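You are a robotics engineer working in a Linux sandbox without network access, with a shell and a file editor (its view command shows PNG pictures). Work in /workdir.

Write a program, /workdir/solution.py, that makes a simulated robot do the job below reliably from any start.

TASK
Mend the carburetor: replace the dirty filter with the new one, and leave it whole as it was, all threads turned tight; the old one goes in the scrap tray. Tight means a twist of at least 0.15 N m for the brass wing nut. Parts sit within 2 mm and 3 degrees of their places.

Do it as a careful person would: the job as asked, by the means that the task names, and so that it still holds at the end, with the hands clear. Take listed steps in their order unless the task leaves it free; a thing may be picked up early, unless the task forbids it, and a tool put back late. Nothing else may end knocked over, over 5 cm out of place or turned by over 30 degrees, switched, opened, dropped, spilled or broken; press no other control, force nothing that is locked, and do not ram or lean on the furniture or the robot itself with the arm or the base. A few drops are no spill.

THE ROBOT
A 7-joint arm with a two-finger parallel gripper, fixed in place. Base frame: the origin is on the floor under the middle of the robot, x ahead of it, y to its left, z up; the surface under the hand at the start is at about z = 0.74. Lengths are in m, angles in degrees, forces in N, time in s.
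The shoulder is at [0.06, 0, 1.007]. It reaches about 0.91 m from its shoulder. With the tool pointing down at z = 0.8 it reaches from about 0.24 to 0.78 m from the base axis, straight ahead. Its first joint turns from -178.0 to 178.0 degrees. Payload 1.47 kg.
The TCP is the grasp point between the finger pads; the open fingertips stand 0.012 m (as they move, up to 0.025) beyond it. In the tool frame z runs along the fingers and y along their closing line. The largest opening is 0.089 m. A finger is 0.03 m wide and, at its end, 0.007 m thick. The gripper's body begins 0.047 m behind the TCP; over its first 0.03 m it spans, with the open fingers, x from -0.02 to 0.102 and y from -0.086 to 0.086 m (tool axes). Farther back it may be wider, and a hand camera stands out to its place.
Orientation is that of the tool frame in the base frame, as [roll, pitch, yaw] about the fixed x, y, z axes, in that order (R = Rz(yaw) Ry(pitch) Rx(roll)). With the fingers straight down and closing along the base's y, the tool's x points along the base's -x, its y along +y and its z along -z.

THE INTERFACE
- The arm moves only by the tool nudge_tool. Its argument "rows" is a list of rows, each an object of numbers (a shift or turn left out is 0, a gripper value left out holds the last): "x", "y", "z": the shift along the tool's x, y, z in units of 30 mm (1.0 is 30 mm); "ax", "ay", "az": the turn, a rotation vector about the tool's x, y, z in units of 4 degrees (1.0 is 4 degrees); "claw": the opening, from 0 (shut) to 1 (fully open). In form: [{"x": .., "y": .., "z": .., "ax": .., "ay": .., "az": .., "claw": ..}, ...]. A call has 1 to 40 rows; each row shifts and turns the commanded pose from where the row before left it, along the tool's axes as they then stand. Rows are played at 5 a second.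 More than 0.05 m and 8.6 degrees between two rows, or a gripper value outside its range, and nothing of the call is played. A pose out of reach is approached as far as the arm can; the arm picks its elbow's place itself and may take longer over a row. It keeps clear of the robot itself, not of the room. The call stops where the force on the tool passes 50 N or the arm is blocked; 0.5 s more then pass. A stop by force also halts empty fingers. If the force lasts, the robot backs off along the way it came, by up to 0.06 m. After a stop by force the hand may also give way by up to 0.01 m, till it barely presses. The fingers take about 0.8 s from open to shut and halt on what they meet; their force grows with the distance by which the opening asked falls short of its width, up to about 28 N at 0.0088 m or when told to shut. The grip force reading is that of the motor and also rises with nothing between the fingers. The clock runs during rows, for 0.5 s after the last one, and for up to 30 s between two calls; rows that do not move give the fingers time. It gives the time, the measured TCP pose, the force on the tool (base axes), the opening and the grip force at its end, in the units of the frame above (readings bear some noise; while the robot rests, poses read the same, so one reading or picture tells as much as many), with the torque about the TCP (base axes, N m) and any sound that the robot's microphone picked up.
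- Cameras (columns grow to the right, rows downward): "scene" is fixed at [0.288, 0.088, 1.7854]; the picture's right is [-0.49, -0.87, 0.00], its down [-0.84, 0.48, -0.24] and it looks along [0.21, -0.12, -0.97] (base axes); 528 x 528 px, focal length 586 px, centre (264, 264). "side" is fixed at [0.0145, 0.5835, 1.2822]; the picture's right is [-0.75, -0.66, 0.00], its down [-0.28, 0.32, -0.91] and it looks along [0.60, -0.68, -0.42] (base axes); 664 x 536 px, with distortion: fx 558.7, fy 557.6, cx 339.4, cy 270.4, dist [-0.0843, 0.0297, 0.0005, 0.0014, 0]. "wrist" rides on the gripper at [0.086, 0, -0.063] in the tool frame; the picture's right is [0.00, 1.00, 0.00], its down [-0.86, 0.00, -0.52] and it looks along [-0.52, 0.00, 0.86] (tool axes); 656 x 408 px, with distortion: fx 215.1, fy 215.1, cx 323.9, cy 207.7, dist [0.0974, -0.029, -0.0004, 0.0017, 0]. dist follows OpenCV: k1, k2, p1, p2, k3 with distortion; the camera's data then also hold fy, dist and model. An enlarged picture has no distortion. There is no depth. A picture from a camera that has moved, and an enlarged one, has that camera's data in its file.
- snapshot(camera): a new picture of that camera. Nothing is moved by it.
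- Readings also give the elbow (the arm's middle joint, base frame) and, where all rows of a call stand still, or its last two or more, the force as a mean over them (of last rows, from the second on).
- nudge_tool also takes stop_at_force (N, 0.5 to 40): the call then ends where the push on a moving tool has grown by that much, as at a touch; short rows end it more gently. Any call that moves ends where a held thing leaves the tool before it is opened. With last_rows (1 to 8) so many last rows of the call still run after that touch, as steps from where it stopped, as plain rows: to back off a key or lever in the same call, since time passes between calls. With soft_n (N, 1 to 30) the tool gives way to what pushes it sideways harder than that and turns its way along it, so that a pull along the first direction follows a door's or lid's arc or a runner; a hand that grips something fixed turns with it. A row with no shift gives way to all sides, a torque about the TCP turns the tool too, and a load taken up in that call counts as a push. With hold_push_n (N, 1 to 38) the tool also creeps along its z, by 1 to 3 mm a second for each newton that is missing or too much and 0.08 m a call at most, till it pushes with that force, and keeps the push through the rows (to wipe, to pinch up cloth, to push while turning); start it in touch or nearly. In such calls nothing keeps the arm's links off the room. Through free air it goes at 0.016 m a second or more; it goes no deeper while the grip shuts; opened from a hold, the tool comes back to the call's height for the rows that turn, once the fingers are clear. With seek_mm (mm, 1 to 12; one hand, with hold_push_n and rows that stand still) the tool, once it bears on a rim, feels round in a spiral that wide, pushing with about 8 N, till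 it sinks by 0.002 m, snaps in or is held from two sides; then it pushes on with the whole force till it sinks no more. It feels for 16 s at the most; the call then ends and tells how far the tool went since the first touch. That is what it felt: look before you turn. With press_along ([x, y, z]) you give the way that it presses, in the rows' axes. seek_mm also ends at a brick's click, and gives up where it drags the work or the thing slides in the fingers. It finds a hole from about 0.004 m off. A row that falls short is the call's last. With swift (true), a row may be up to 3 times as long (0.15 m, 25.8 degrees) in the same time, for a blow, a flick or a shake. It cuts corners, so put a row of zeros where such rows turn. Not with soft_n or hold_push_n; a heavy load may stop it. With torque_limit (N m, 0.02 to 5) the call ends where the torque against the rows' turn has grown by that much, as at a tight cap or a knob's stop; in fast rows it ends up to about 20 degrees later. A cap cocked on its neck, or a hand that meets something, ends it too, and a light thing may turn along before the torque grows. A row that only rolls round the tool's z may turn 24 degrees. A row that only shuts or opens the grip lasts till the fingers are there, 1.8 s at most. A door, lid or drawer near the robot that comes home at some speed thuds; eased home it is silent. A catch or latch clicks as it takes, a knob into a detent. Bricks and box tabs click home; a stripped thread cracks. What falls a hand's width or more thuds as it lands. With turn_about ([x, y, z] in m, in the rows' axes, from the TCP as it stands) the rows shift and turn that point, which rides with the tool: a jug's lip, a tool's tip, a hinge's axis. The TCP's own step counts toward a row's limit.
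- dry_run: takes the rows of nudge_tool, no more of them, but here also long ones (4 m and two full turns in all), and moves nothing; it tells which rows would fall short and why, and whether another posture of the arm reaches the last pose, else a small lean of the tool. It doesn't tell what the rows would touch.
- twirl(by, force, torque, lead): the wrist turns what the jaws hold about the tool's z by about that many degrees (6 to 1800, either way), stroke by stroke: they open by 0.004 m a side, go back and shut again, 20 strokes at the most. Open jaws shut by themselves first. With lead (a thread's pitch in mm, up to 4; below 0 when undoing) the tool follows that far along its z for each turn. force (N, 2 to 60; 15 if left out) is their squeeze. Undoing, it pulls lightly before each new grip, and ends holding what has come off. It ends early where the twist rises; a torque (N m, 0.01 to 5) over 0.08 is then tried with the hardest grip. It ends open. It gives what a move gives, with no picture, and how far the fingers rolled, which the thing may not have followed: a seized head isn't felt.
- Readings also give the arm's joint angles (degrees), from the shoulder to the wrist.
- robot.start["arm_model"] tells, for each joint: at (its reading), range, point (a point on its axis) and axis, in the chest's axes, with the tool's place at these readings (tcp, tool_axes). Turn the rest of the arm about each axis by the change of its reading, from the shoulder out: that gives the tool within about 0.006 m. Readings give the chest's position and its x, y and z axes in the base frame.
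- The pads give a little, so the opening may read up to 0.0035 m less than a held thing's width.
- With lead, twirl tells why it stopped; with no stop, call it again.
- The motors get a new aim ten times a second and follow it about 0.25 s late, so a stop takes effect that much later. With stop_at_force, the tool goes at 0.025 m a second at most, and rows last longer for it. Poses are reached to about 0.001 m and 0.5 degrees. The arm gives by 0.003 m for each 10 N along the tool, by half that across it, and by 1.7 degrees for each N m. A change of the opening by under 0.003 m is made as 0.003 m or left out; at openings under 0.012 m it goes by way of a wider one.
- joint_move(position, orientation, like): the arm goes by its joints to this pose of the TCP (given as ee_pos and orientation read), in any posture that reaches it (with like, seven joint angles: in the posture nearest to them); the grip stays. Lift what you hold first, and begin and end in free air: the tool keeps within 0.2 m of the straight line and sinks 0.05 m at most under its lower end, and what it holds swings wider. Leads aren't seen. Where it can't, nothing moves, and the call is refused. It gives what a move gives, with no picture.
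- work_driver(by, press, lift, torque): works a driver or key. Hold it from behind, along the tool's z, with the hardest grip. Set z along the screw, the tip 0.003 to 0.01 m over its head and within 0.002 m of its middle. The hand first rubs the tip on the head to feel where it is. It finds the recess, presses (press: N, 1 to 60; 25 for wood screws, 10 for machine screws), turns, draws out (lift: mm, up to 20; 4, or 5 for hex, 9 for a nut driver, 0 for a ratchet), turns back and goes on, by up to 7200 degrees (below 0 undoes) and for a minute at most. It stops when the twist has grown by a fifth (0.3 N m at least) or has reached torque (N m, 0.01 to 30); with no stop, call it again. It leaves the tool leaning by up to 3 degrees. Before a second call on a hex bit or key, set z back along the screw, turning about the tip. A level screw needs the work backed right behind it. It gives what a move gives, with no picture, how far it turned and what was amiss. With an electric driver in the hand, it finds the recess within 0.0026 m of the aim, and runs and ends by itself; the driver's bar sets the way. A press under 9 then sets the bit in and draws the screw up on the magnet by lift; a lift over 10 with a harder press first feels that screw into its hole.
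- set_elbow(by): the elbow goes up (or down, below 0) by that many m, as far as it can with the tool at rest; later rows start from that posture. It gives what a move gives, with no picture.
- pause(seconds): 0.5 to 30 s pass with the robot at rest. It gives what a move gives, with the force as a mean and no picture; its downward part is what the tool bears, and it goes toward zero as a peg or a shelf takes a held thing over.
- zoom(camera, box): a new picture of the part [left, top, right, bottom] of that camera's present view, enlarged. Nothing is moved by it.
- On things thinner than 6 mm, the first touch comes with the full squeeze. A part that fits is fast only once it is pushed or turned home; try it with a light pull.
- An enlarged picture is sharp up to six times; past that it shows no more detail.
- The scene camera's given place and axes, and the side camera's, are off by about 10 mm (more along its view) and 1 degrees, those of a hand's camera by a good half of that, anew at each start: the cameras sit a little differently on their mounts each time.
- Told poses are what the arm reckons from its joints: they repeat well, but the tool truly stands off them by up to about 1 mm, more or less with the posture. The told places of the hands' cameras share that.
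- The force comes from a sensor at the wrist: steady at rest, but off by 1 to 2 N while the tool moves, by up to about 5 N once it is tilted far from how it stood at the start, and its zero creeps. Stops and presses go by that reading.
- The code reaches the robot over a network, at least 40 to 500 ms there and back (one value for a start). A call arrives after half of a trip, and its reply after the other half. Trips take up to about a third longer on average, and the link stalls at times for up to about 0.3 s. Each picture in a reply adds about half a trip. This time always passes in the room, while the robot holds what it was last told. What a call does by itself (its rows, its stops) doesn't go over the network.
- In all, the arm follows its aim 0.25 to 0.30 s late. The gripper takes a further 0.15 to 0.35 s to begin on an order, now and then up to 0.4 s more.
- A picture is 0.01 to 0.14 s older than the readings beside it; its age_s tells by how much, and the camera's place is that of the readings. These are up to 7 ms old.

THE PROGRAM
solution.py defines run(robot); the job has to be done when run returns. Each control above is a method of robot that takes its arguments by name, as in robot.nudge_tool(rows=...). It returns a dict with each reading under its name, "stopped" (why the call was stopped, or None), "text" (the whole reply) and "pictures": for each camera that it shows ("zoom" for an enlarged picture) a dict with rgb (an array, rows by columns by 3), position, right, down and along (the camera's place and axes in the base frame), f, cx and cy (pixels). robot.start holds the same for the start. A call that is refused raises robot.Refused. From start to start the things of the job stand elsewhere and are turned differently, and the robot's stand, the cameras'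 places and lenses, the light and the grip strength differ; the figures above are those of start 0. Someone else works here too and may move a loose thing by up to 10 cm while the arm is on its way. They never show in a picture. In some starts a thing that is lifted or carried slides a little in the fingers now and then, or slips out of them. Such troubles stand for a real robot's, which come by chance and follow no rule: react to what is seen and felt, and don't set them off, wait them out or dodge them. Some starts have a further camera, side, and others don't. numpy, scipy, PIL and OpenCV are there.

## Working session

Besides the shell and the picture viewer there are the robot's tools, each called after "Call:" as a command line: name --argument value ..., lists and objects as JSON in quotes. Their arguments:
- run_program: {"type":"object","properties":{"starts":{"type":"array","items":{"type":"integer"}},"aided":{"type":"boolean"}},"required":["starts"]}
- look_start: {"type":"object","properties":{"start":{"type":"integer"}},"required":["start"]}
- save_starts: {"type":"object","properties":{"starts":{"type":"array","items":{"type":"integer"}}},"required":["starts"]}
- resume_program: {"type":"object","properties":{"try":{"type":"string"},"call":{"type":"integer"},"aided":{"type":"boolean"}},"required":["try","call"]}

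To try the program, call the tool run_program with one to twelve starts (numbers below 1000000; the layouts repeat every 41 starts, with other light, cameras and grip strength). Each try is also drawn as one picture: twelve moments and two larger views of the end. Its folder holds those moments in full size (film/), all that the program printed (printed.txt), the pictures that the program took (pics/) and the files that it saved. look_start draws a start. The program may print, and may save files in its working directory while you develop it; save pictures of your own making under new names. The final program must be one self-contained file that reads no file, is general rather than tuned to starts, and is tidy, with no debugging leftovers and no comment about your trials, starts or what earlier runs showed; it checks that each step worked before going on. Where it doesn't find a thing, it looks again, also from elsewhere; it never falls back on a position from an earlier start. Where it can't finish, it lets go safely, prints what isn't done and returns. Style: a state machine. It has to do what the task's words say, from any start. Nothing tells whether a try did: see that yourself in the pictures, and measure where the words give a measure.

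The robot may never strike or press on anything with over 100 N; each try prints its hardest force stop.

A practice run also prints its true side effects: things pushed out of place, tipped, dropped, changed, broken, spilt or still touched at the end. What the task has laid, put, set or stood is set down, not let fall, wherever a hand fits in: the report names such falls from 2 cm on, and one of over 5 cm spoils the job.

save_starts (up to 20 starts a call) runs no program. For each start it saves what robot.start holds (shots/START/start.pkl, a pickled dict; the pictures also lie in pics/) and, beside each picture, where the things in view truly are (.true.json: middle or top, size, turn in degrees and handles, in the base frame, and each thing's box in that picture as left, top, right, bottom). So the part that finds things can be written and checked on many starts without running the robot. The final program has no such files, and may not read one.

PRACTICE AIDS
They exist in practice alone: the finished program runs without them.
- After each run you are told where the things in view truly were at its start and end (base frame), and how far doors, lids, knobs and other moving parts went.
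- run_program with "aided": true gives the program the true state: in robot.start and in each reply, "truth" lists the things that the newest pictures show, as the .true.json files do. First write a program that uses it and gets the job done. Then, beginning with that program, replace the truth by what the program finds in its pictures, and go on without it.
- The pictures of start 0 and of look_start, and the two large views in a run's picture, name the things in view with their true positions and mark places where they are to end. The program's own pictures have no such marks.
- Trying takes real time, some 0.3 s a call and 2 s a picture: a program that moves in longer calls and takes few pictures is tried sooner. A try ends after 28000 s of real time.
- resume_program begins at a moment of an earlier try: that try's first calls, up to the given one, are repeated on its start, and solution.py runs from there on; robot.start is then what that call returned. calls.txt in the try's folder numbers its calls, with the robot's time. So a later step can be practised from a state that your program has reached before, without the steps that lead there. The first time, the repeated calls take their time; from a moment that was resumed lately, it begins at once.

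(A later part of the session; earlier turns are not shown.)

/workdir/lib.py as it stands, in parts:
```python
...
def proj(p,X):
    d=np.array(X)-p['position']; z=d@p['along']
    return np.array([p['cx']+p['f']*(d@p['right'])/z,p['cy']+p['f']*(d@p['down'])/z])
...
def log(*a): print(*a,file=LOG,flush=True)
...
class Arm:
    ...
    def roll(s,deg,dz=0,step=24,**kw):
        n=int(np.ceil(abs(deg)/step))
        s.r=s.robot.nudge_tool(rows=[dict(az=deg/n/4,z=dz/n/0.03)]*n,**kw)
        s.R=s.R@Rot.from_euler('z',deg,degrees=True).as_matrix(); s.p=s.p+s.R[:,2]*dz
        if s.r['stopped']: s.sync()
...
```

View /workdir/view/m.png

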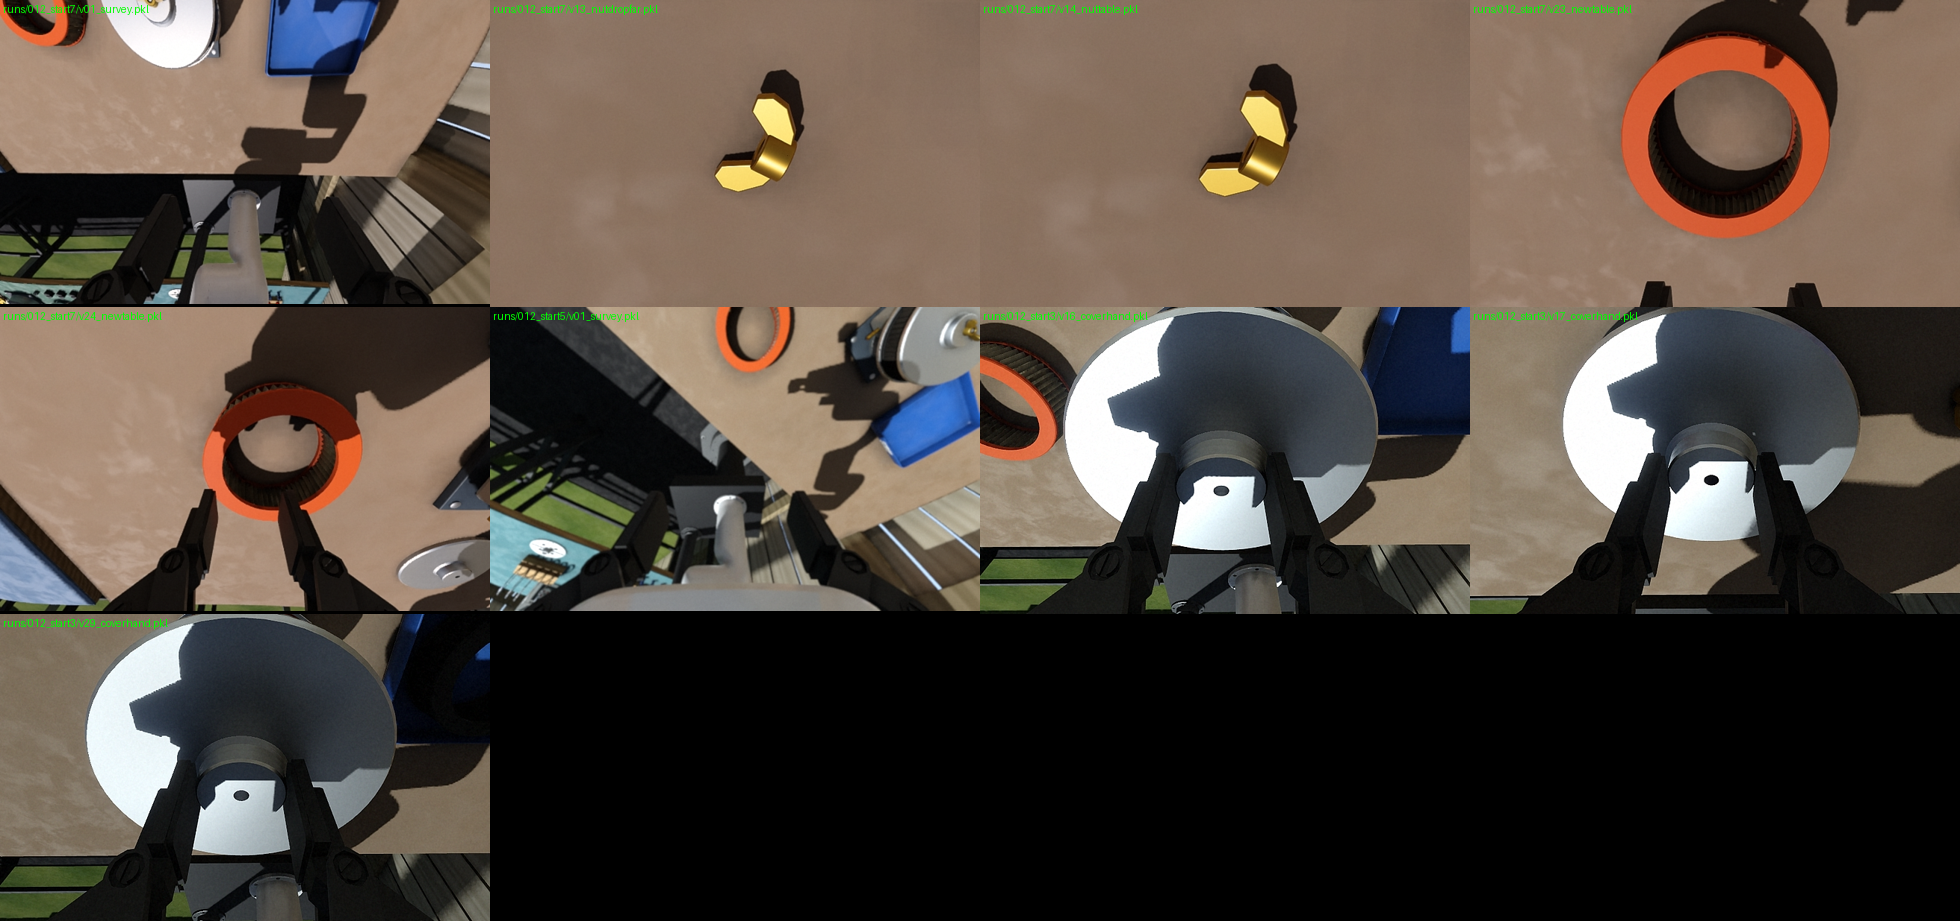

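```bash
mkdir -p /workdir/src; cd /workdir; cat > src/00_head.py <<'E'
"""Replace the air filter of a carburetor with one arm and its wrist camera.

A state machine takes the wing nut, the cover and the dirty filter off, puts the
new filter in and builds the air cleaner up again. Parts are located by fitting
their outlines to pictures, on the bench as well as in the hand.
Lengths are in metres, angles in degrees and forces in newtons.
"""
import cv2
import numpy as np
from scipy.spatial.transform import Rotation

UP = np.array([0.0, 0.0, 1.0])
E
cat > src/10_geometry.py <<'E'


# ------------------------------------------------------------------ geometry

def unit(v):
    v = np.asarray(v, float)
    return v / np.maximum(np.linalg.norm(v, axis=-1, keepdims=True), 1e-12)


def flat(v):
    return np.asarray(v, float) * [1, 1, 0]


def at_height(point, z):
    return np.array([point[0], point[1], z], float)


def level(angle):
    """The horizontal unit vector at this bearing."""
    return np.array([np.cos(np.radians(angle)), np.sin(np.radians(angle)), 0.0])


def bearing(v):
    return float(np.degrees(np.arctan2(v[1], v[0])))


def wrap(angle, period=360):
    return (angle + period / 2) % period - period / 2


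def turn(axis, angle):
    return Rotation.from_rotvec(unit(axis) * np.radians(angle)).as_matrix()


def angle_between(a, b):
    return float(np.degrees(np.arccos(np.clip(unit(a) @ unit(b), -1, 1))))


def swing(a, b):
    """The shortest rotation that takes direction a to direction b."""
    axis = np.cross(a, b)
    return turn(axis, angle_between(a, b)) if np.linalg.norm(axis) > 1e-9 else np.eye(3)


class Pose:
    def __init__(self, p=(0, 0, 0), R=None):
        self.p = np.array(p, float)
        self.R = np.eye(3) if R is None else np.array(R, float)

    def __matmul__(self, other):
        return Pose(self.apply(other.p), self.R @ other.R)

    def apply(self, points):
        return np.asarray(points) @ self.R.T + self.p

    def inverse(self):
        return Pose(-self.R.T @ self.p, self.R.T)

    def shifted(self, by):
        return Pose(self.p + by, self.R)

    def twisted(self, twist):
        """Shifted and turned about its own origin by six numbers in outer axes."""
        return Pose(self.p + twist[:3], Rotation.from_rotvec(twist[3:]).as_matrix() @ self.R)

    @property
    def axis(self):
        return self.R[:, 2]

    @property
    def tilt(self):
        return angle_between(self.axis, UP)
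E
cat > src/30_view.py <<'E'


# -------------------------------------------------------------------- vision

class View:
    """One picture and its camera. `mount` corrects the camera's told place."""

    def __init__(self, picture, mount=None, fingers=()):
        self.rgb = picture["rgb"]
        u, _, vt = np.linalg.svd(np.array([picture[k] for k in ("right", "down", "along")]).T)
        self.told = Pose(picture["position"], u @ vt)
        self.camera = self.told @ (mount or Pose())
        self.focal = np.array([picture["f"], picture.get("fy", picture["f"])])
        self.centre = np.array([picture["cx"], picture["cy"]]) - 0.5
        self.dist = picture.get("dist")
        self.size = np.array(self.rgb.shape[1::-1])
        self.fingers = fingers
        self._slopes = None

    def project(self, points, camera=None):
        camera = camera or self.camera
        local = (np.asarray(points) - camera.p) @ camera.R
        xy = local[..., :2] / np.maximum(local[..., 2:], 1e-3)
        if self.dist is not None:
            k1, k2, p1, p2, _ = self.dist
            x, y = xy[..., 0], xy[..., 1]
            r2 = np.minimum(x * x + y * y, 3.5)
            gain = 1 + k1 * r2 + k2 * r2 * r2
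            xy = np.stack([x * gain + 2 * p1 * x * y + p2 * (r2 + 2 * x * x),
                           y * gain + 2 * p2 * x * y + p1 * (r2 + 2 * y * y)], -1)
        return xy * self.focal + self.centre

    def on_plane(self, pixels, z):
        """Where the rays of these pixels of an undistorted picture meet height z."""
        xy = (np.asarray(pixels, float) - self.centre) / self.focal
        rays = np.concatenate([xy, np.ones_like(xy[..., :1])], -1) @ self.camera.R.T
        return self.camera.p + rays * (z - self.camera.p[2]) / rays[..., 2:]

    def pixel_size(self, point):
        return float((np.asarray(point) - self.camera.p) @ self.camera.axis / self.focal[0])

    def shows(self, points, margin=3):
        """Which points lie in the frame and are not behind a finger."""
        uv = self.project(points)
        seen = np.all((uv > margin) & (uv < self.size - margin), -1)
        for pose, low, high in self.fingers:
            eye, ends = pose.inverse().apply(self.camera.p), pose.inverse().apply(points)
            ray = ends - eye + 1e-12
            a, b = (low - eye) / ray, (high - eye) / ray
            enter, leave = np.minimum(a, b).max(-1), np.maximum(a, b).min(-1)
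            seen &= ~((enter < leave) & (enter < 1) & (leave > 0))
        return seen

    @staticmethod
    def sample(image, uv):
        grid = uv.astype(np.float32)
        return cv2.remap(image, grid[..., 0], grid[..., 1], cv2.INTER_LINEAR)

    def edge_strength(self, uv, normals):
        """From 0 to 1: how clearly an edge runs across `normals` at the pixels `uv`."""
        if self._slopes is None:
            image = cv2.GaussianBlur(np.log(self.rgb.astype(np.float32) + 25), (0, 0), 1.0)
            self._slopes = [cv2.Sobel(image, -1, dx, 1 - dx, scale=0.125) for dx in (1, 0)]
        gx, gy = (self.sample(slope, uv) for slope in self._slopes)
        nx, ny = normals[..., :1], normals[..., 1:]
        across = np.linalg.norm(gx * nx + gy * ny, axis=-1)
        along = np.linalg.norm(gx * ny - gy * nx, axis=-1)
        strength = np.maximum(across - 2 * along, 0)
        return strength / (strength + 0.025)


def model_edges(shape, pose, view):
    """The shape's visible edge points in its own frame, with pixels and normals."""
    points, tangents = shape.edges(pose.inverse().apply(view.camera.p))
    seen = view.shows(pose.apply(points))
    points, tangents = points[seen], tangents[seen]
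    uv = view.project(pose.apply(points))
    run = unit(view.project(pose.apply(points + 1e-4 * tangents)) - uv)
    return points, uv, run[:, ::-1] * [1, -1]


def match_edges(view, uv, normals, spread):
    """For each model pixel, the offset to the likeliest edge and its weight."""
    steps = np.arange(-np.ceil(3 * spread) - 1, np.ceil(3 * spread) + 2)
    lines = uv[:, None] + steps[:, None] * normals[:, None]
    profile = view.edge_strength(lines, normals[:, None])
    left, mid, right = profile[:, :-2], profile[:, 1:-1], profile[:, 2:]
    peak = (mid >= left) & (mid > right)
    offset = steps[1:-1] + 0.5 * (left - right) / np.minimum(left - 2 * mid + right, -1e-6) * peak
    weight = peak * mid * np.exp(-0.5 * (offset / spread) ** 2)
    best = np.arange(len(uv)), weight.argmax(1)
    return offset[best], weight[best]


def fit(shape, pose, views, sway, spread=0.0015, mount_sway=None):
    """Pull the shape's edges onto those in the views.

    `sway` holds how far each of the pose's six coordinates may plausibly be off
    (0 fixes it). With `mount_sway` the camera's mount is fitted too. Returns the
    pose and the share of the model's edges that the pictures support.
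    """
    sway = np.concatenate([sway, np.zeros(6) if mount_sway is None else mount_sway])
    free = np.flatnonzero(sway)
    cameras = [view.camera for view in views]
    state, support = np.zeros(12), 0.0

    def placed(x, camera):
        return pose.twisted(x[:6]), camera @ Pose().twisted(x[6:])

    for step in range(14):
        rows, errors, weights = [], [], []
        for view, camera in zip(views, cameras):
            now, view.camera = placed(state, camera)
            points, uv, normals = model_edges(shape, now, view)
            if len(points) < 10:
                continue
            pixels = max(1.0, spread * 0.75 ** step / view.pixel_size(now.p))
            offset, weight = match_edges(view, uv, normals, pixels)
            slopes = []
            for i in free:
                moved, eye = placed(state + 1e-5 * np.eye(12)[i], camera)
                slopes.append(((view.project(moved.apply(points), eye) - uv) * normals).sum(1))
            rows.append(np.array(slopes).T / 1e-5 / pixels)
            errors.append(offset / pixels)
            weights.append(weight)
        if not rows:
            return pose, 0.0
        J, error, weight = np.vstack(rows), np.concatenate(errors), np.concatenate(weights)
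        prior = 4 / sway[free] ** 2
        state[free] += np.linalg.solve(J.T * weight @ J + np.diag(prior),
                                       J.T @ (weight * error) - prior * state[free])
        support = float(weight.mean())
    for view, camera in zip(views, cameras):
        view.camera = placed(state, camera)[1]
    return pose.twisted(state[:6]), support


def scan(shape, pose, view, shifts):
    """The pose, shifted by whichever of `shifts` puts most of its edges on edges."""
    points, _, normals = model_edges(shape, pose, view)
    if len(points) < 10:
        return pose
    keep = slice(None, None, max(1, len(points) // 200))
    uv = view.project(pose.apply(points[keep]) + shifts[:, None])
    return pose.shifted(shifts[view.edge_strength(uv, normals[keep]).mean(1).argmax()])


def grid(reach, step):
    ticks = np.arange(-reach, reach + step / 2, step)
    return np.array([[x, y, 0.0] for x in ticks for y in ticks])
E
cat > src/20_shapes.py <<'E'


# --------------------------------------------------------------------- parts

class Lathed:
    """A round part, given in millimetres about its own z axis.

    `rings` are its circular edges (radius, height), `solids` hide what lies behind
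    them (inner radius, outer radius below, outer radius above, bottom, top) and
    `walls` are cylinders whose two contour lines count (radius, bottom, top).
    """

    def __init__(self, rings, solids, walls=()):
        self.solids = np.array(solids) / 1000
        self.walls = np.array(walls).reshape(-1, 3) / 1000
        points, tangents = [], []
        for radius, height in np.array(rings) / 1000:
            ways = np.array([level(a) for a in np.linspace(0, 360, int(40 + 1100 * radius), False)])
            points.append(ways * radius + UP * height)
            tangents.append(np.cross(UP, ways))
        self.points, self.tangents = np.vstack(points), np.vstack(tangents)

    def contains(self, points):
        r, z = np.hypot(points[..., 0], points[..., 1]), points[..., 2]
        inside = np.zeros(r.shape, bool)
        for inner, below, above, bottom, top in self.solids:
            outer = below + (above - below) * (z - bottom) / (top - bottom)
            inside |= (z > bottom) & (z < top) & (r < outer - 1e-4) & (r > inner + 1e-4 * np.sign(inner))
        return inside

    def edges(self, eye):
        """The edge points and their tangents that can be seen from `eye`."""
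        points, tangents = [self.points], [self.tangents]
        for radius, bottom, top in self.walls:
            half = np.degrees(np.arccos(min(1, radius / max(np.hypot(*eye[:2]), 1e-9))))
            heights = np.linspace(bottom, top, 10)[1:-1, None]
            for side in (-half, half):
                points.append(level(bearing(eye) + side) * radius + UP * heights)
                tangents.append(np.tile(UP, (len(heights), 1)))
        points, tangents = np.vstack(points), np.vstack(tangents)
        depths = np.geomspace(0.0004, 0.06, 22)[:, None]
        hidden = self.contains(points[:, None] + unit(eye - points)[:, None] * depths).any(1)
        return points[~hidden], tangents[~hidden]
E
cat > dev.py <<'E'
import glob,pickle,sys,time
for f in sorted(glob.glob('/workdir/src/[0-4]*.py')): exec(compile(open(f).read(),f,'exec'))
np.set_printoptions(precision=2,suppress=True,linewidth=200)
def load(f): return pickle.load(open(f,'rb'))
def tru(d,name):
    for o in d['truth'] or []:
        if o['name']==name: return o
def overlay(shape,pose,view,img=None,s=2,col=(0,255,0)):
    img=cv2.resize(view.rgb,None,fx=s,fy=s,interpolation=cv2.INTER_CUBIC) if img is None else img
    _,uv,_=model_edges(shape,pose,view)
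    for u in uv: cv2.circle(img,tuple(np.round((u+0.5)*s-0.5).astype(int)),1,col,-1)
    return img
def sheet(imgs,cols,out='view/m.png'):
    H=max(i.shape[0] for i in imgs);W=max(i.shape[1] for i in imgs)
    m=np.zeros((H*((len(imgs)+cols-1)//cols),W*cols,3),np.uint8)
    for k,i in enumerate(imgs): m[k//cols*H:k//cols*H+i.shape[0],k%cols*W:k%cols*W+i.shape[1]]=i
    cv2.imwrite(out,m[...,::-1])
def mountstr(m): return '%s mm %s deg'%(m.p*1000,np.degrees(Rotation.from_matrix(m.R).as_rotvec()))
E
cat > t1.py <<'E'
from dev import *
# heights relative to the cover's flat top
rings=[(72.5,0),(75,-2.5),(75,-7),(24,0),(21,3),(21,12),(20,13),(6.2,22),(3.8,22),(2,21)]
solids=[(0,75,75,-7,-2.5),(0,75,72.5,-2.5,0),(0,24,21,0,3),(0,21,21,3,12),(0,21,20,12,13),(3.2,6.5,6.5,13,22)]
S=Lathed(rings,solids)
d=sys.argv[1]
fs=sorted(glob.glob(d+'/*_cal.pkl')+glob.glob(d+'/*_calnut.pkl')); D=[load(f) for f in fs]
c=np.array(tru(D[0],'air cleaner cover')['centre'][:2]+[0.883])
V=[View(x['p']) for x in D]
P=[]
for v in V:
    p=scan(S,Pose(c),v,grid(0.012,0.0006)); p,s=fit(S,p,[v],[.01,.01,.01,0,0,0]); P.append(p); print((p.p-c)*1000,round(s,2))
sheet([overlay(S,P[i],V[i]) for i in (0,6)],1)
E
python3 t1.py runs/012_start2
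```

```text
[-0.72 -0.5  -1.27] 0.54
[-0.98 -0.81 -1.15] 0.53
[-0.53 -1.   -1.07] 0.51
[-0.28 -1.04 -1.45] 0.52
[-0.16 -1.39 -1.92] 0.46
[-1.09 -1.27 -2.02] 0.54
[-1.08 -1.26 -2.12] 0.56
[-0.79 -0.3  -1.49] 0.56
[-0.86  0.11 -2.19] 0.57
```

View /workdir/view/m.png

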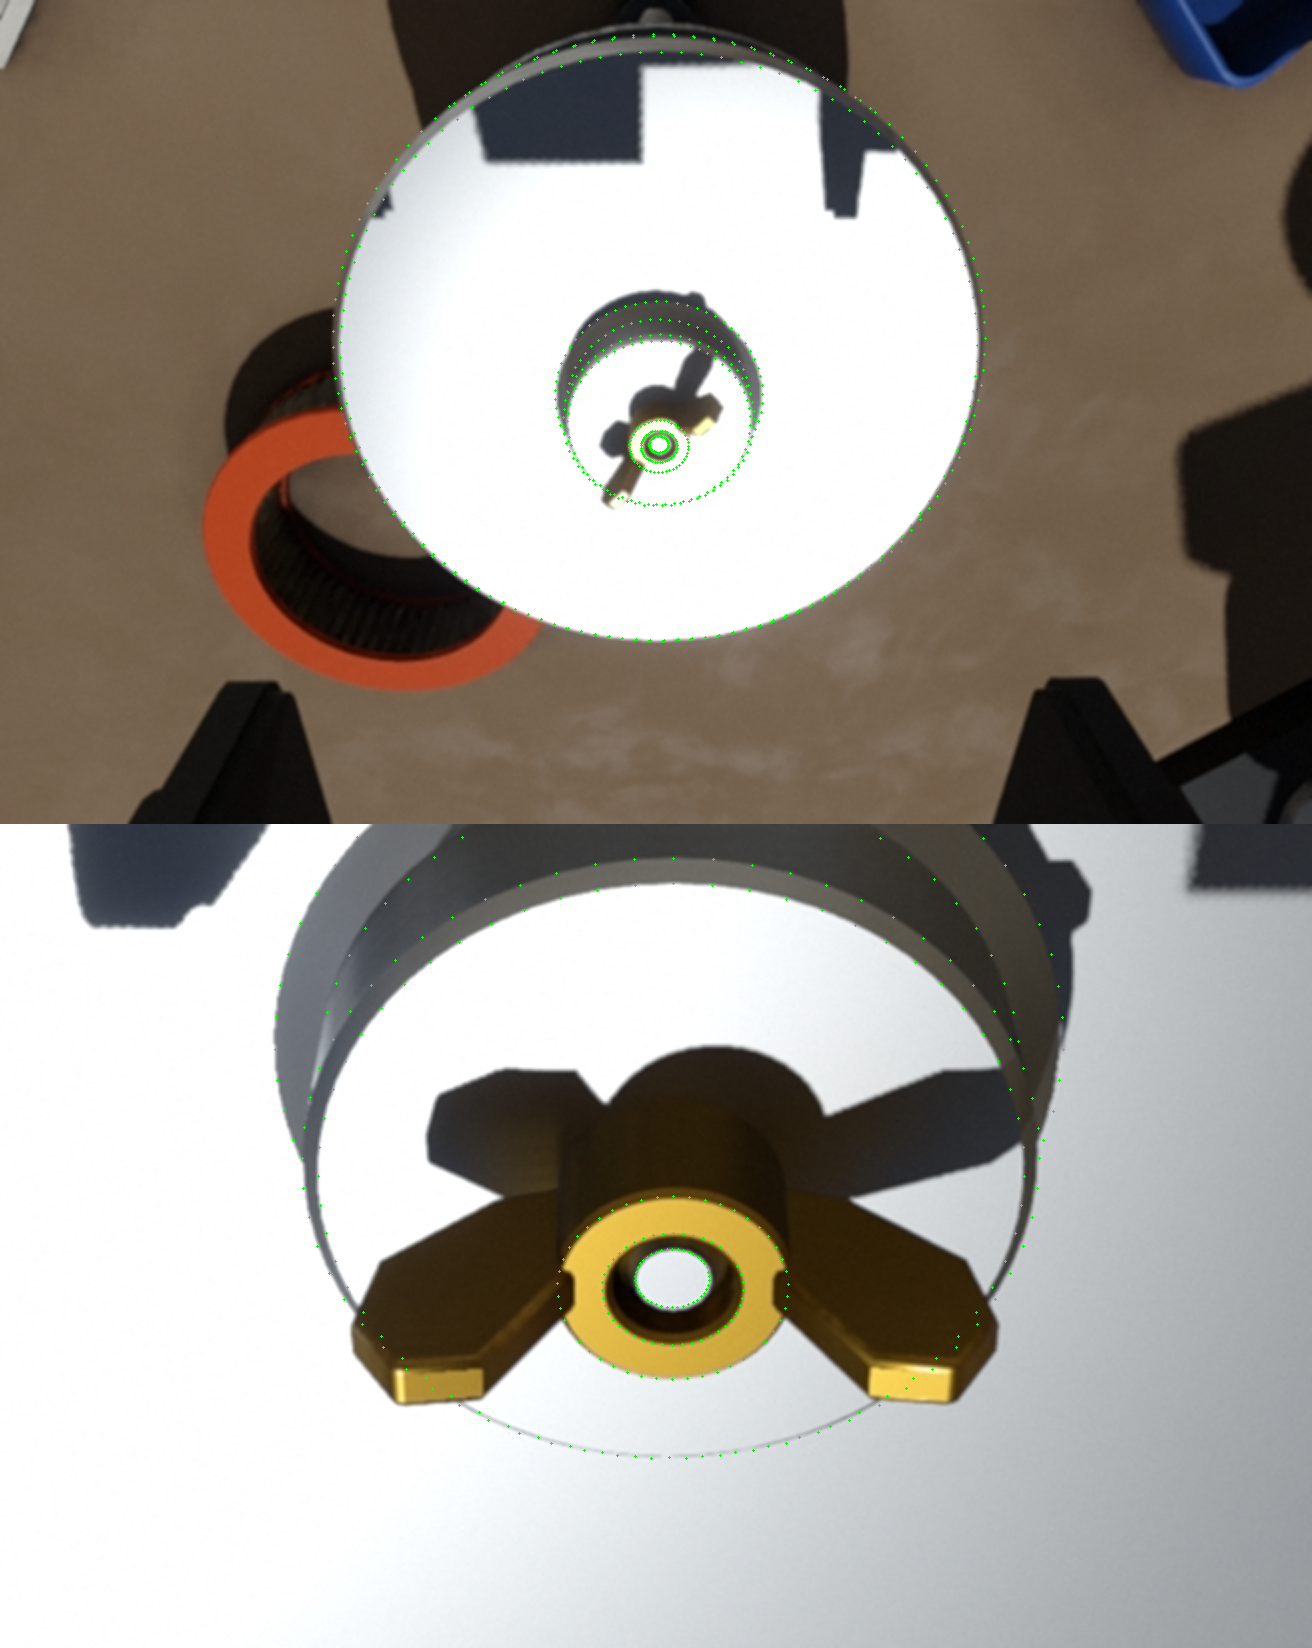

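```bash
cd /workdir; cat > t2.py <<'E'
from dev import *
from scipy.optimize import least_squares
rings=[[72.5,0],[75,-2.5],[75,-7],[24,0],[21,3],[21,12],[20,13],[6.2,22],[3.8,22],[2,21]]
solids=[(0,75,75,-7,-2.5),(0,75,72.5,-2.5,0),(0,24,21,0,3),(0,21,21,3,12),(0,21,20,12,13),(3.2,6.5,6.5,13,22)]
def calib(d,S):
    fs=sorted(glob.glob(d+'/*_cal.pkl')+glob.glob(d+'/*_calnut.pkl')); D=[load(f) for f in fs]
    c=np.array(tru(D[0],'air cleaner cover')['centre'][:2]+[0.883])
    V=[View(x['p']) for x in D]; P=[]
    for v in V:
        p=scan(S,Pose(c),v,grid(0.012,0.0006)); p,s=fit(S,p,[v],[.01,.01,.01,0,0,0]); P.append(p.p)
    def res(x):
        m=Pose().twisted(x[2:]); cc=np.array([x[0],x[1],0.883]); r=[x[2:5]/0.005,x[5:]/0.012]
        for v,p in zip(V,P):
            a=(v.told@m).inverse().apply(cc); b=v.told.inverse().apply(p)
            r.append((a[:2]/a[2]-b[:2]/b[2])*b[2]/0.0002); r.append([(a[2]-b[2])/0.001])
        return np.concatenate(r)
    x=least_squares(res,np.r_[c[:2],np.zeros(6)],loss='soft_l1').x
    m=Pose().twisted(x[2:]); V=[View(x['p'],m) for x in D]
    p,s=fit(S,Pose([x[0],x[1],0.883]),V,[.003,.003,0,0,0,0],0.0006,[.003]*3+[.01]*3)
    m=V[0].told.inverse()@V[0].camera
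    return V,p,s,m,c
if __name__=='__main__':
  for it in range(2):
    S=Lathed(rings,solids); allv=[]; M={}
    for d in sorted(glob.glob('runs/012_*')):
        t=time.time(); V,p,s,m,c=calib(d,S); M[d]=(m.p,m.R)
        if it: print(d,(p.p-c)*1000,round(s,2),mountstr(m),round(time.time()-t,1))
        allv+=[(v,p) for v in V]
    pickle.dump(M,open('mounts.pkl','wb'))
    for k,(r,h) in enumerate(rings):
        J=[];E=[];W=[]
        for v,p in allv:
            pts,uv,n=model_edges(Lathed([(r,h)],solids),p,v)
            if len(pts)<5: continue
            o,w=match_edges(v,uv,n,max(1.5,0.0003/v.pixel_size(p.p)))
            J.append(np.c_[((v.project(p.apply(pts+unit(flat(pts))*1e-3))-uv)*n).sum(1),((v.project(p.apply(pts+UP*1e-3))-uv)*n).sum(1)]);E.append(o);W.append(w)
        J=np.vstack(J);E=np.concatenate(E);W=np.concatenate(W)
        dx=np.linalg.solve(J.T*W@J+np.eye(2)*50,J.T@(W*E))
        if it: print(rings[k],dx,round(W.mean(),2))
E
python3 t2.py
```

```text
runs/012_start1 [ 0.26 -0.22  0.  ] 0.59 [-1.46  3.22 -3.29] mm [-0.4   0.04  0.33] deg 1.2
runs/012_start2 [-0.52 -0.76  0.  ] 0.52 [-1.3   0.73 -1.6 ] mm [0.09 0.38 0.33] deg 1.1
runs/012_start3 [-1.    0.18  0.  ] 0.42 [1.64 0.2  3.75] mm [0.78 0.29 0.  ] deg 1.1
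runs/012_start5 [-0.89 -1.16  0.  ] 0.33 [ 2.85  3.9  -6.61] mm [ 0.05 -0.   -0.04] deg 1.2
runs/012_start6 [-0.46  2.89  0.  ] 0.53 [ 3.02  5.41 -6.5 ] mm [-0.23  0.05 -0.05] deg 1.1
runs/012_start7 [0.06 1.06 0.  ] 0.6 [-2.75 -1.07  2.1 ] mm [ 0.18 -0.85 -0.29] deg 1.1
runs/012_start8 [-0.39  0.76  0.  ] 0.41 [-1.13  1.36  5.14] mm [0.32 0.56 0.11] deg 1.1
runs/012_start9 [0.47 0.87 0.  ] 0.56 [-0.17  0.4  -8.11] mm [ 0.12 -0.09 -0.32] deg 1.1
[72.5, 0] [0.16 0.02] 0.66
[75, -2.5] [-0.14 -0.03] 0.65
[75, -7] [-0.17  0.05] 0.58
[24, 0] [-0.02 -0.08] 0.59
[21, 3] [-0.01 -0.51] 0.43
[21, 12] [-0.03 -0.1 ] 0.48
[20, 13] [ 0.03 -0.05] 0.52
[6.2, 22] [-0.02 -0.02] 0.61
[3.8, 22] [-0.05 -0.04] 0.72
[2, 21] [0.02 0.09] 0.8
```

```bash
cd /workdir; sed -i 's/^rings=.*/rings=[[72.65,0],[74.85,-2.5],[74.85,-7],[24,0],[21,2.5],[21,11.9],[20,13],[6.2,22],[3.75,22],[2,21.1]]/' t2.py; cat > t3.py <<'E'
from t2 import *
S=Lathed(rings,solids)
for d in ['runs/012_start%d'%i for i in (5,8,3,6)]:
    V,p,s,m,c=calib(d,S); print(d,round(s,2),(p.p-c)*1000,mountstr(m))
    out=[]
    for v in V:
        q,s=fit(S,p,[v],[.003,.003,0,0,0,0],0.0012); out.append('%s %.2f'%((q.p-p.p)[:2]*1000,s))
    print('   ',' '.join(out))
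    q,s=fit(S,p,V,[.003,.003,0,.01,.01,0],0.0012,[.003]*3+[.01]*3); print('   tilt free',round(s,2),round(q.tilt,2),(q.p-c)*1000,mountstr(V[0].told.inverse()@V[0].camera))
E
python3 t3.py
```

```text
runs/012_start5 0.37 [-0.88 -1.14  0.  ] [ 2.51  3.11 -7.37] mm [-0.17  0.14  0.04] deg
    [0.06 0.82] 0.43 [-0.27 -0.31] 0.41 [ 0.09 -1.2 ] 0.40 [0.23 0.16] 0.41 [-0.03  0.08] 0.31 [-0.15 -0.18] 0.41 [-0.07  0.01] 0.34 [-0.22 -0.17] 0.39 [0.06 0.02] 0.39
   tilt free 0.57 0.03 [-0.91 -1.09  0.  ] [  2.28   3.34 -10.82] mm [0.08 0.25 0.11] deg
runs/012_start8 0.61 [-0.4   0.77  0.  ] [-1.13  0.51  7.79] mm [-0.19  0.58  0.13] deg
    [ 0.04 -0.22] 0.66 [-0.16 -0.08] 0.63 [-0.07 -0.03] 0.58 [ 0.13 -0.14] 0.61 [ 0.03 -0.01] 0.51 [-0.04  0.03] 0.66 [0.02 0.07] 0.66 [ 0.2  -0.06] 0.64 [-0.06  0.  ] 0.69
   tilt free 0.61 0.11 [-0.4   0.74  0.  ] [-1.33  0.52  7.81] mm [-0.19  0.65  0.03] deg
runs/012_start3 0.63 [-1.    0.19  0.  ] [ 1.54 -0.71  6.59] mm [ 0.22  0.31 -0.04] deg
    [ 0.1  -0.11] 0.68 [-0.05 -0.18] 0.63 [-0.11 -0.16] 0.60 [0.03 0.05] 0.63 [0.04 0.04] 0.55 [-0.07 -0.  ] 0.70 [-0.03  0.02] 0.68 [-0.16 -0.03] 0.67 [ 0.03 -0.  ] 0.65
   tilt free 0.64 0.21 [-1.02  0.14  0.  ] [ 1.31 -0.74  6.62] mm [ 0.21  0.4  -0.11] deg
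runs/012_start6 0.53 [-0.47  2.88  0.  ] [ 2.97  5.59 -6.66] mm [-0.16  0.07 -0.11] deg
    [-0.08  0.02] 0.69 [-0.45  0.19] 0.65 [ 0.04 -0.31] 0.63 [ 0.04 -0.1 ] 0.64 [ 0.03 -0.04] 0.51 [-0.28  0.1 ] 0.67 [-0.04  0.19] 0.62 [-0.13  0.22] 0.65 [-0.04 -0.04] 0.56
   tilt free 0.63 0.18 [-0.54  2.9   0.  ] [ 2.69  5.46 -7.16] mm [-0.2   0.19 -0.11] deg
```

```bash
cd /workdir; python3 - <<'E'
s=open('t2.py').read()
s=s.replace("""p=scan(S,Pose(c),v,grid(0.012,0.0006)); p,s""","""p=scan(S,Pose(c),v,grid(0.014,0.0007)); ray=unit(p.p-v.camera.p); p=scan(S,p,v,(grid(0.0012,0.0004)[:,None]+np.arange(-0.016,0.0161,0.001)[:,None]*ray).reshape(-1,3)); p,s""")
s=s.replace("""    p,s=fit(S,Pose([x[0],x[1],0.883]),V,[.003,.003,0,0,0,0],0.0006,[.003]*3+[.01]*3)""","""    p=Pose([x[0],x[1],0.883])
    for sp in(0.0012,0.0006): p,s=fit(S,p,V,[.003,.003,0,0,0,0],sp,[.003]*3+[.01]*3)""")
s=s.replace("for it in range(2):","for it in (1,):").replace("M[d]=(m.p,m.R)","M[d]=(m.p,m.R,p.p)").replace("if it: print(rings[k]","if 0: print(rings[k]")
open('t2.py','w').write(s)
E
python3 t2.py; cat > t4.py <<'E'
from dev import *
M=pickle.load(open('mounts.pkl','rb'))
def rect(v,o,a,b,ra,rb,s,step=5):
    A,B=np.meshgrid(np.arange(ra[0],ra[1],1/s),np.arange(rb[1],rb[0],-1/s))
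    img=View.sample(v.rgb,v.project(o+A[...,None]*a/1000+B[...,None]*b/1000)); img=(255*(img/255.)**0.6).astype(np.uint8)
    for x in range(int(ra[0]),int(ra[1])):
        for y in range(int(rb[0]),int(rb[1])):
            cv2.circle(img,(int((x-ra[0])*s),int((rb[1]-y)*s)),2 if x%step==0 and y%step==0 else 0,(0,255,0),-1)
    return img
ims=[]
for st in (3,7):
    d='runs/012_start%d'%st; m=Pose(*M[d][:2]); c=M[d][2]
    v=View(load(sorted(glob.glob(d+'/*calnut*'))[1])['p'],m)
    ims.append(rect(v,c+[0.0015,0,0.013],np.array([0,1.,0]),UP,(-20,20),(-5,20),22))
sheet(ims,2)
E
python3 t4.py
```

```text
runs/012_start1 [ 0.25 -0.23  0.  ] 0.61 [-1.15  3.14 -3.27] mm [-0.43 -0.06  0.48] deg 2.0
runs/012_start2 [-0.51 -0.76  0.  ] 0.54 [-1.11  0.61 -1.6 ] mm [0.04 0.31 0.43] deg 1.9
runs/012_start3 [-1.    0.19  0.  ] 0.63 [ 1.39 -0.72  6.59] mm [ 0.22  0.36 -0.13] deg 2.0
runs/012_start5 [-0.91 -1.09  0.  ] 0.57 [  2.18   3.33 -10.83] mm [0.08 0.29 0.05] deg 1.9
runs/012_start6 [-0.51  2.93  0.  ] 0.63 [ 2.73  5.57 -7.14] mm [-0.16  0.17 -0.13] deg 2.0
runs/012_start7 [0.06 1.06 0.  ] 0.63 [-2.96 -1.16  2.13] mm [ 0.13 -0.78 -0.42] deg 2.0
runs/012_start8 [-0.4   0.77  0.  ] 0.61 [-1.27  0.51  7.79] mm [-0.19  0.63  0.05] deg 2.0
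runs/012_start9 [0.48 0.86 0.  ] 0.57 [-0.62  0.29 -8.12] mm [ 0.07  0.06 -0.58] deg 2.0Traceback (most recent call last):
  File "/workdir/t2.py", line 38, in <module>
    J=np.vstack(J);E=np.concatenate(E);W=np.concatenate(W)
    return _nx.concatenate(arrs, 0, dtype=dtype, casting=casting)
           ~~~~~~~~~~~~~~~^^^^^^^^^^^^^^^^^^^^^^^^^^^^^^^^^^^^^^^
ValueError: need at least one array to concatenate
```

View /workdir/view/m.png

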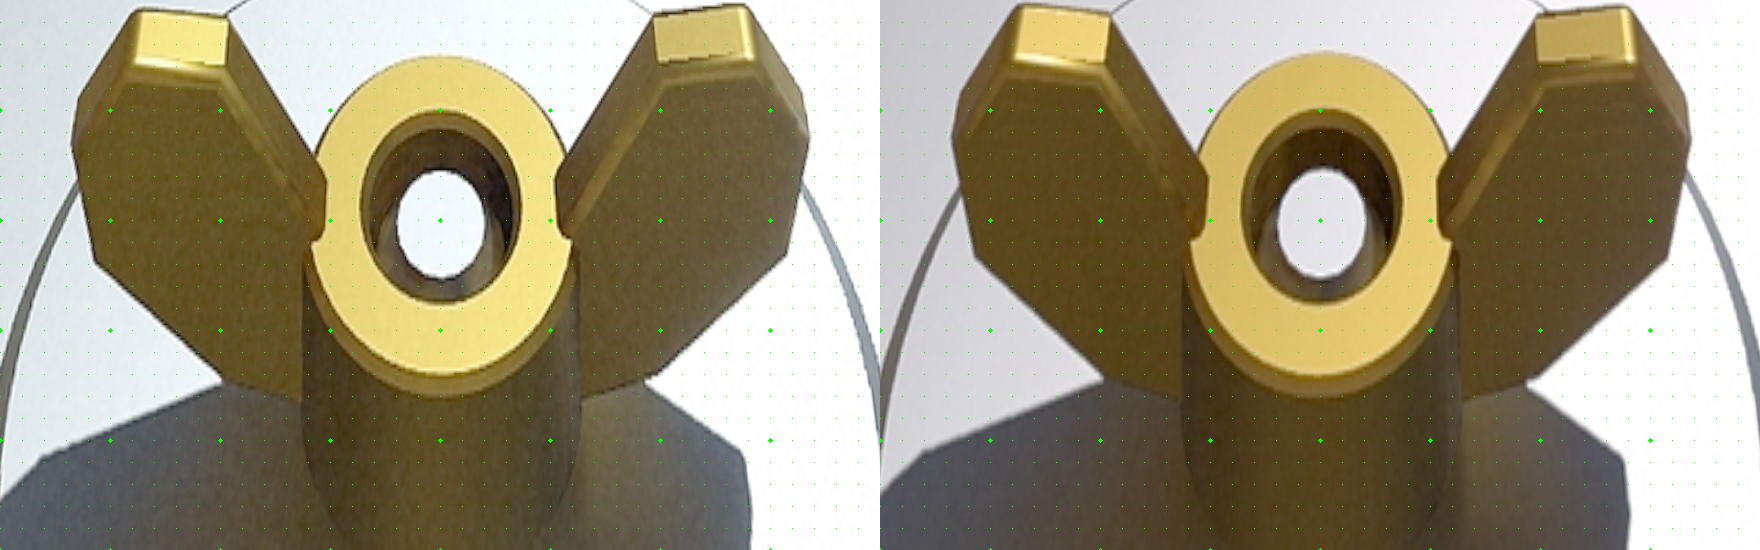

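```bash
cd /workdir; cat >> src/20_shapes.py <<'E'


class WingNut(Lathed):
    """The nut stands on z = 0 with its wings along x."""

    WING = np.array([(5.6, 1.4), (10.1, 2.8), (16, 8.3), (16.8, 13.8),
                     (14.2, 17), (9.9, 16.4), (5.6, 9)]) / 1000
    HALF_THICKNESS = 0.0014

    def __init__(self):
        super().__init__([(6.2, 9), (3.75, 9), (6.4, 0.2), (3.75, 0)],
                         [(3.2, 6.5, 6.5, 0, 9)], [(6.5, 0, 9)])
        points, tangents = [self.points], [self.tangents]
        self.lumps = [np.array([level(a) * 0.0065 + UP * z
                                for a in range(0, 360, 20) for z in (0, 0.009)])]
        for side in (-1, 1):
            faces = [np.array([(side * x, y, z) for x, z in self.WING])
                     for y in (-self.HALF_THICKNESS, self.HALF_THICKNESS)]
            self.lumps.append(np.vstack(faces))
            lines = [pair for face in faces for pair in zip(face, face[1:])]
            for a, b in lines + list(zip(*faces))[1:-1]:
                along = np.linspace(a, b, int(np.linalg.norm(b - a) / 0.0009) + 2)[1:-1]
                points.append(along)
                tangents.append(np.tile(unit(b - a), (len(along), 1)))
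        self.points, self.tangents = np.vstack(points), np.vstack(tangents)
        self.corners = np.vstack(self.lumps)

    def contains(self, points):
        inside = np.abs(points[..., 1]) < self.HALF_THICKNESS - 1e-4
        x, z = np.abs(points[..., 0]), points[..., 2]
        for a, b in zip(self.WING, np.roll(self.WING, -1, 0)):
            way = unit(b - a)
            inside &= way[0] * (z - a[1]) - way[1] * (x - a[0]) > 1e-4
        return inside | super().contains(points)


# The cover's origin is the middle of its flat top; a filter's is that of its upper face.
COVER_RINGS = [(72.65, 0), (74.85, -2.5), (74.85, -7), (24, 0), (21, 2.5), (21, 11.9), (20, 13)]
COVER_SOLIDS = [(0, 75, 75, -7, -2.5), (0, 75, 72.6, -2.5, 0), (0, 24, 21, 0, 2.5),
                (0, 21, 21, 2.5, 12), (0, 21, 20, 12, 13)]
COVER = Lathed(COVER_RINGS + [(3.5, 13)], COVER_SOLIDS)
CLOSED_CLEANER = Lathed(COVER_RINGS + [(6.2, 22), (3.75, 22), (2, 21.1)],
                        COVER_SOLIDS + [(3.2, 6.5, 6.5, 13, 22)])
FILTER_RINGS = [(69.3, 0), (70, -4), (50.5, 0), (50, -4), (70, -45), (50, -45)]
FILTER = Lathed(FILTER_RINGS, [(50, 70, 70, -4, 0), (52, 68, 68, -41, -4), (50, 70, 70, -45, -41)])
NUT = WingNut()
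E
cat > src/25_hand.py <<'E'


def tip_reach(width):
    """How far the fingertips stand beyond the TCP at this opening."""
    return float(np.interp(width, [0, 0.012, 0.02, 0.04, 0.06, 0.075, 0.089],
                           [0.0241, 0.025, 0.025, 0.0239, 0.0208, 0.017, 0.012]))


def finger_boxes(width):
    """Both fingers as boxes (low corner, high corner) in the tool frame."""
    tip, gap = tip_reach(width), width / 2
    boxes = []
    for side in (-1, 1):
        for inner, outer, half, back, front in ((gap, gap + 0.008, 0.011, tip - 0.008, tip),
                                                (gap, gap + 0.008, 0.015, tip - 0.02, tip - 0.008),
                                                (gap, gap + 0.016, 0.015, tip - 0.05, tip - 0.02),
                                                (gap - 0.002, gap + 0.04, 0.02, -0.05, tip - 0.05)):
            ys = sorted((side * inner, side * outer))
            boxes.append((np.array([-half, ys[0], back]), np.array([half, ys[1], front])))
    return boxes
E
cat >> dev.py <<'E'
M=pickle.load(open('/workdir/mounts.pkl','rb'))
def getview(f):
    d=load(f); m=M[f.rsplit('/',1)[0]]; tool=Pose(d['pos'],d['R'])
    return View(d['p'],Pose(*m[:2]),[(tool,a,b) for a,b in finger_boxes(d['w'])]),d,tool
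def koff(f):
    r=f.rsplit('/',1)[0]; c=tru(load(sorted(glob.glob(r+'/*_cal.pkl'))[0]),'air cleaner cover')['centre']
    return flat(M[r][2]-c)
E
cat > t5.py <<'E'
from dev import *
fs=sorted(glob.glob('runs/012_*/*newtable*')+glob.glob('runs/012_*/*newon*')+glob.glob('runs/012_*/*newhand*'))
allv=[];ims=[]
for f in fs:
    v,d,tool=getview(f); o=tru(d,'new filter')
    if o is None: continue
    g=Pose(np.array(o['centre'])+UP*0.0225+koff(f))
    p=scan(FILTER,g,v,grid(0.004,0.0005)); p,s=fit(FILTER,p,[v],[.005]*3+[.03,.03,0])
    print(f[14:-4],(p.p-g.p)*1000,'%.1f %.2f'%(p.tilt,s),end=' | ')
    if s>0.4: allv.append((v,p))
    if 'start3' in f and ('23' in f or '21' in f or '25' in f): ims.append(overlay(FILTER,p,v,s=1.4))
print()
sol=FILTER.solids*1000
for k,(r,h) in enumerate(FILTER_RINGS):
    J=[];E=[];W=[]
    for v,p in allv:
        pts,uv,n=model_edges(Lathed([(r,h)],sol),p,v)
        if len(pts)<5: continue
        o,w=match_edges(v,uv,n,max(1.5,0.0008/v.pixel_size(p.p)))
        J.append(np.c_[((v.project(p.apply(pts+unit(flat(pts))*1e-3))-uv)*n).sum(1),((v.project(p.apply(pts+UP*1e-3))-uv)*n).sum(1)]);E.append(o);W.append(w)
    J=np.vstack(J);E=np.concatenate(E);W=np.concatenate(W)
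    print((r,h),np.linalg.solve(J.T*W@J+np.eye(2)*5,J.T@(W*E)),round(W.mean(),2))
sheet(ims,2)
E
python3 t5.py
```

```text
1/v23_newtable [0.31 0.1  3.38] 1.4 0.44 | 1/v24_newtable [0.9  0.17 1.04] 1.6 0.49 | 1/v25_newhand [ 0.21 -0.39 -0.66] 1.5 0.46 | 1/v26_newhand [ 0.77 -1.59  0.79] 1.4 0.45 | 1/v27_newon [-0.43  0.01  0.72] 1.7 0.48 | 2/v23_newtable [1.27 0.13 2.5 ] 1.6 0.45 | 2/v24_newtable [ 0.41  0.32 -0.  ] 1.4 0.48 | 2/v25_newhand [-0.08 -1.43 -0.62] 1.4 0.38 | 2/v26_newhand [ 0.37 -0.35 -0.77] 1.4 0.41 | 2/v27_newon [ 1.64 -0.81  1.49] 1.7 0.45 | 3/v23_newtable [1.14 0.02 0.62] 2.4 0.45 | 3/v24_newtable [-4.93 -6.16  0.61] 1.6 0.31 | 3/v25_newhand [ 1.58 -0.99 -0.78] 1.3 0.43 | 3/v26_newhand [ 0.66 -0.22 -0.02] 0.5 0.47 | 3/v27_newon [-0.79 -0.54  0.83] 1.1 0.46 | 5/v23_newtable [2.08 0.35 2.7 ] 1.7 0.47 | 5/v24_newtable [ 1.36 -0.03  0.06] 0.5 0.49 | 5/v25_newhand [ 0.1   0.3  -1.11] 1.7 0.44 | 5/v26_newhand [ 0.4  -0.26 -1.08] 0.9 0.41 | 5/v27_newon [ 1.06  0.95 -0.17] 2.2 0.43 | 6/v23_newtable [ 0.6  -0.3   3.55] 1.5 0.46 | 6/v24_newtable [-1.08  0.23  1.17] 2.0 0.50 | 6/v25_newhand [-0.09 -0.99 -0.75] 1.5 0.44 | 6/v26_newhand [ 0.31 -1.37 -0.23] 1.2 0.47 | 6/v27_newon [-0.42  0.77  0.95] 1.6 0.48 | 7/v23_newtable [0.82 0.39 2.7 ] 1.4 0.45 | 7/v24_newtable [-0.31  1.    0.85] 1.9 0.49 | 7/v25_newhand [0.5  0.61 1.78] 0.9 0.57 | 7/v26_newhand [ 0.89 -1.4   1.21] 1.1 0.55 | 8/v23_newtable [ 1.25 -0.2   2.72] 1.4 0.43 | 8/v24_newtable [0.95 0.07 0.53] 1.6 0.50 | 8/v25_newhand [ 0.63 -2.17 -0.85] 1.1 0.41 | 8/v26_newhand [ 1.22 -2.07  0.02] 0.8 0.40 | 8/v27_newon [-0.46  0.16  0.85] 1.6 0.43 | 
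(69.3, 0) [-0.07 -0.41] 0.58
(70, -4) [-0.07  0.3 ] 0.47
(50.5, 0) [ 0.25 -0.01] 0.68
(50, -4) [ 0.46 -0.54] 0.49
(70, -45) [-0.05  0.13] 0.76
(50, -45) [0.11 0.31] 0.56
```

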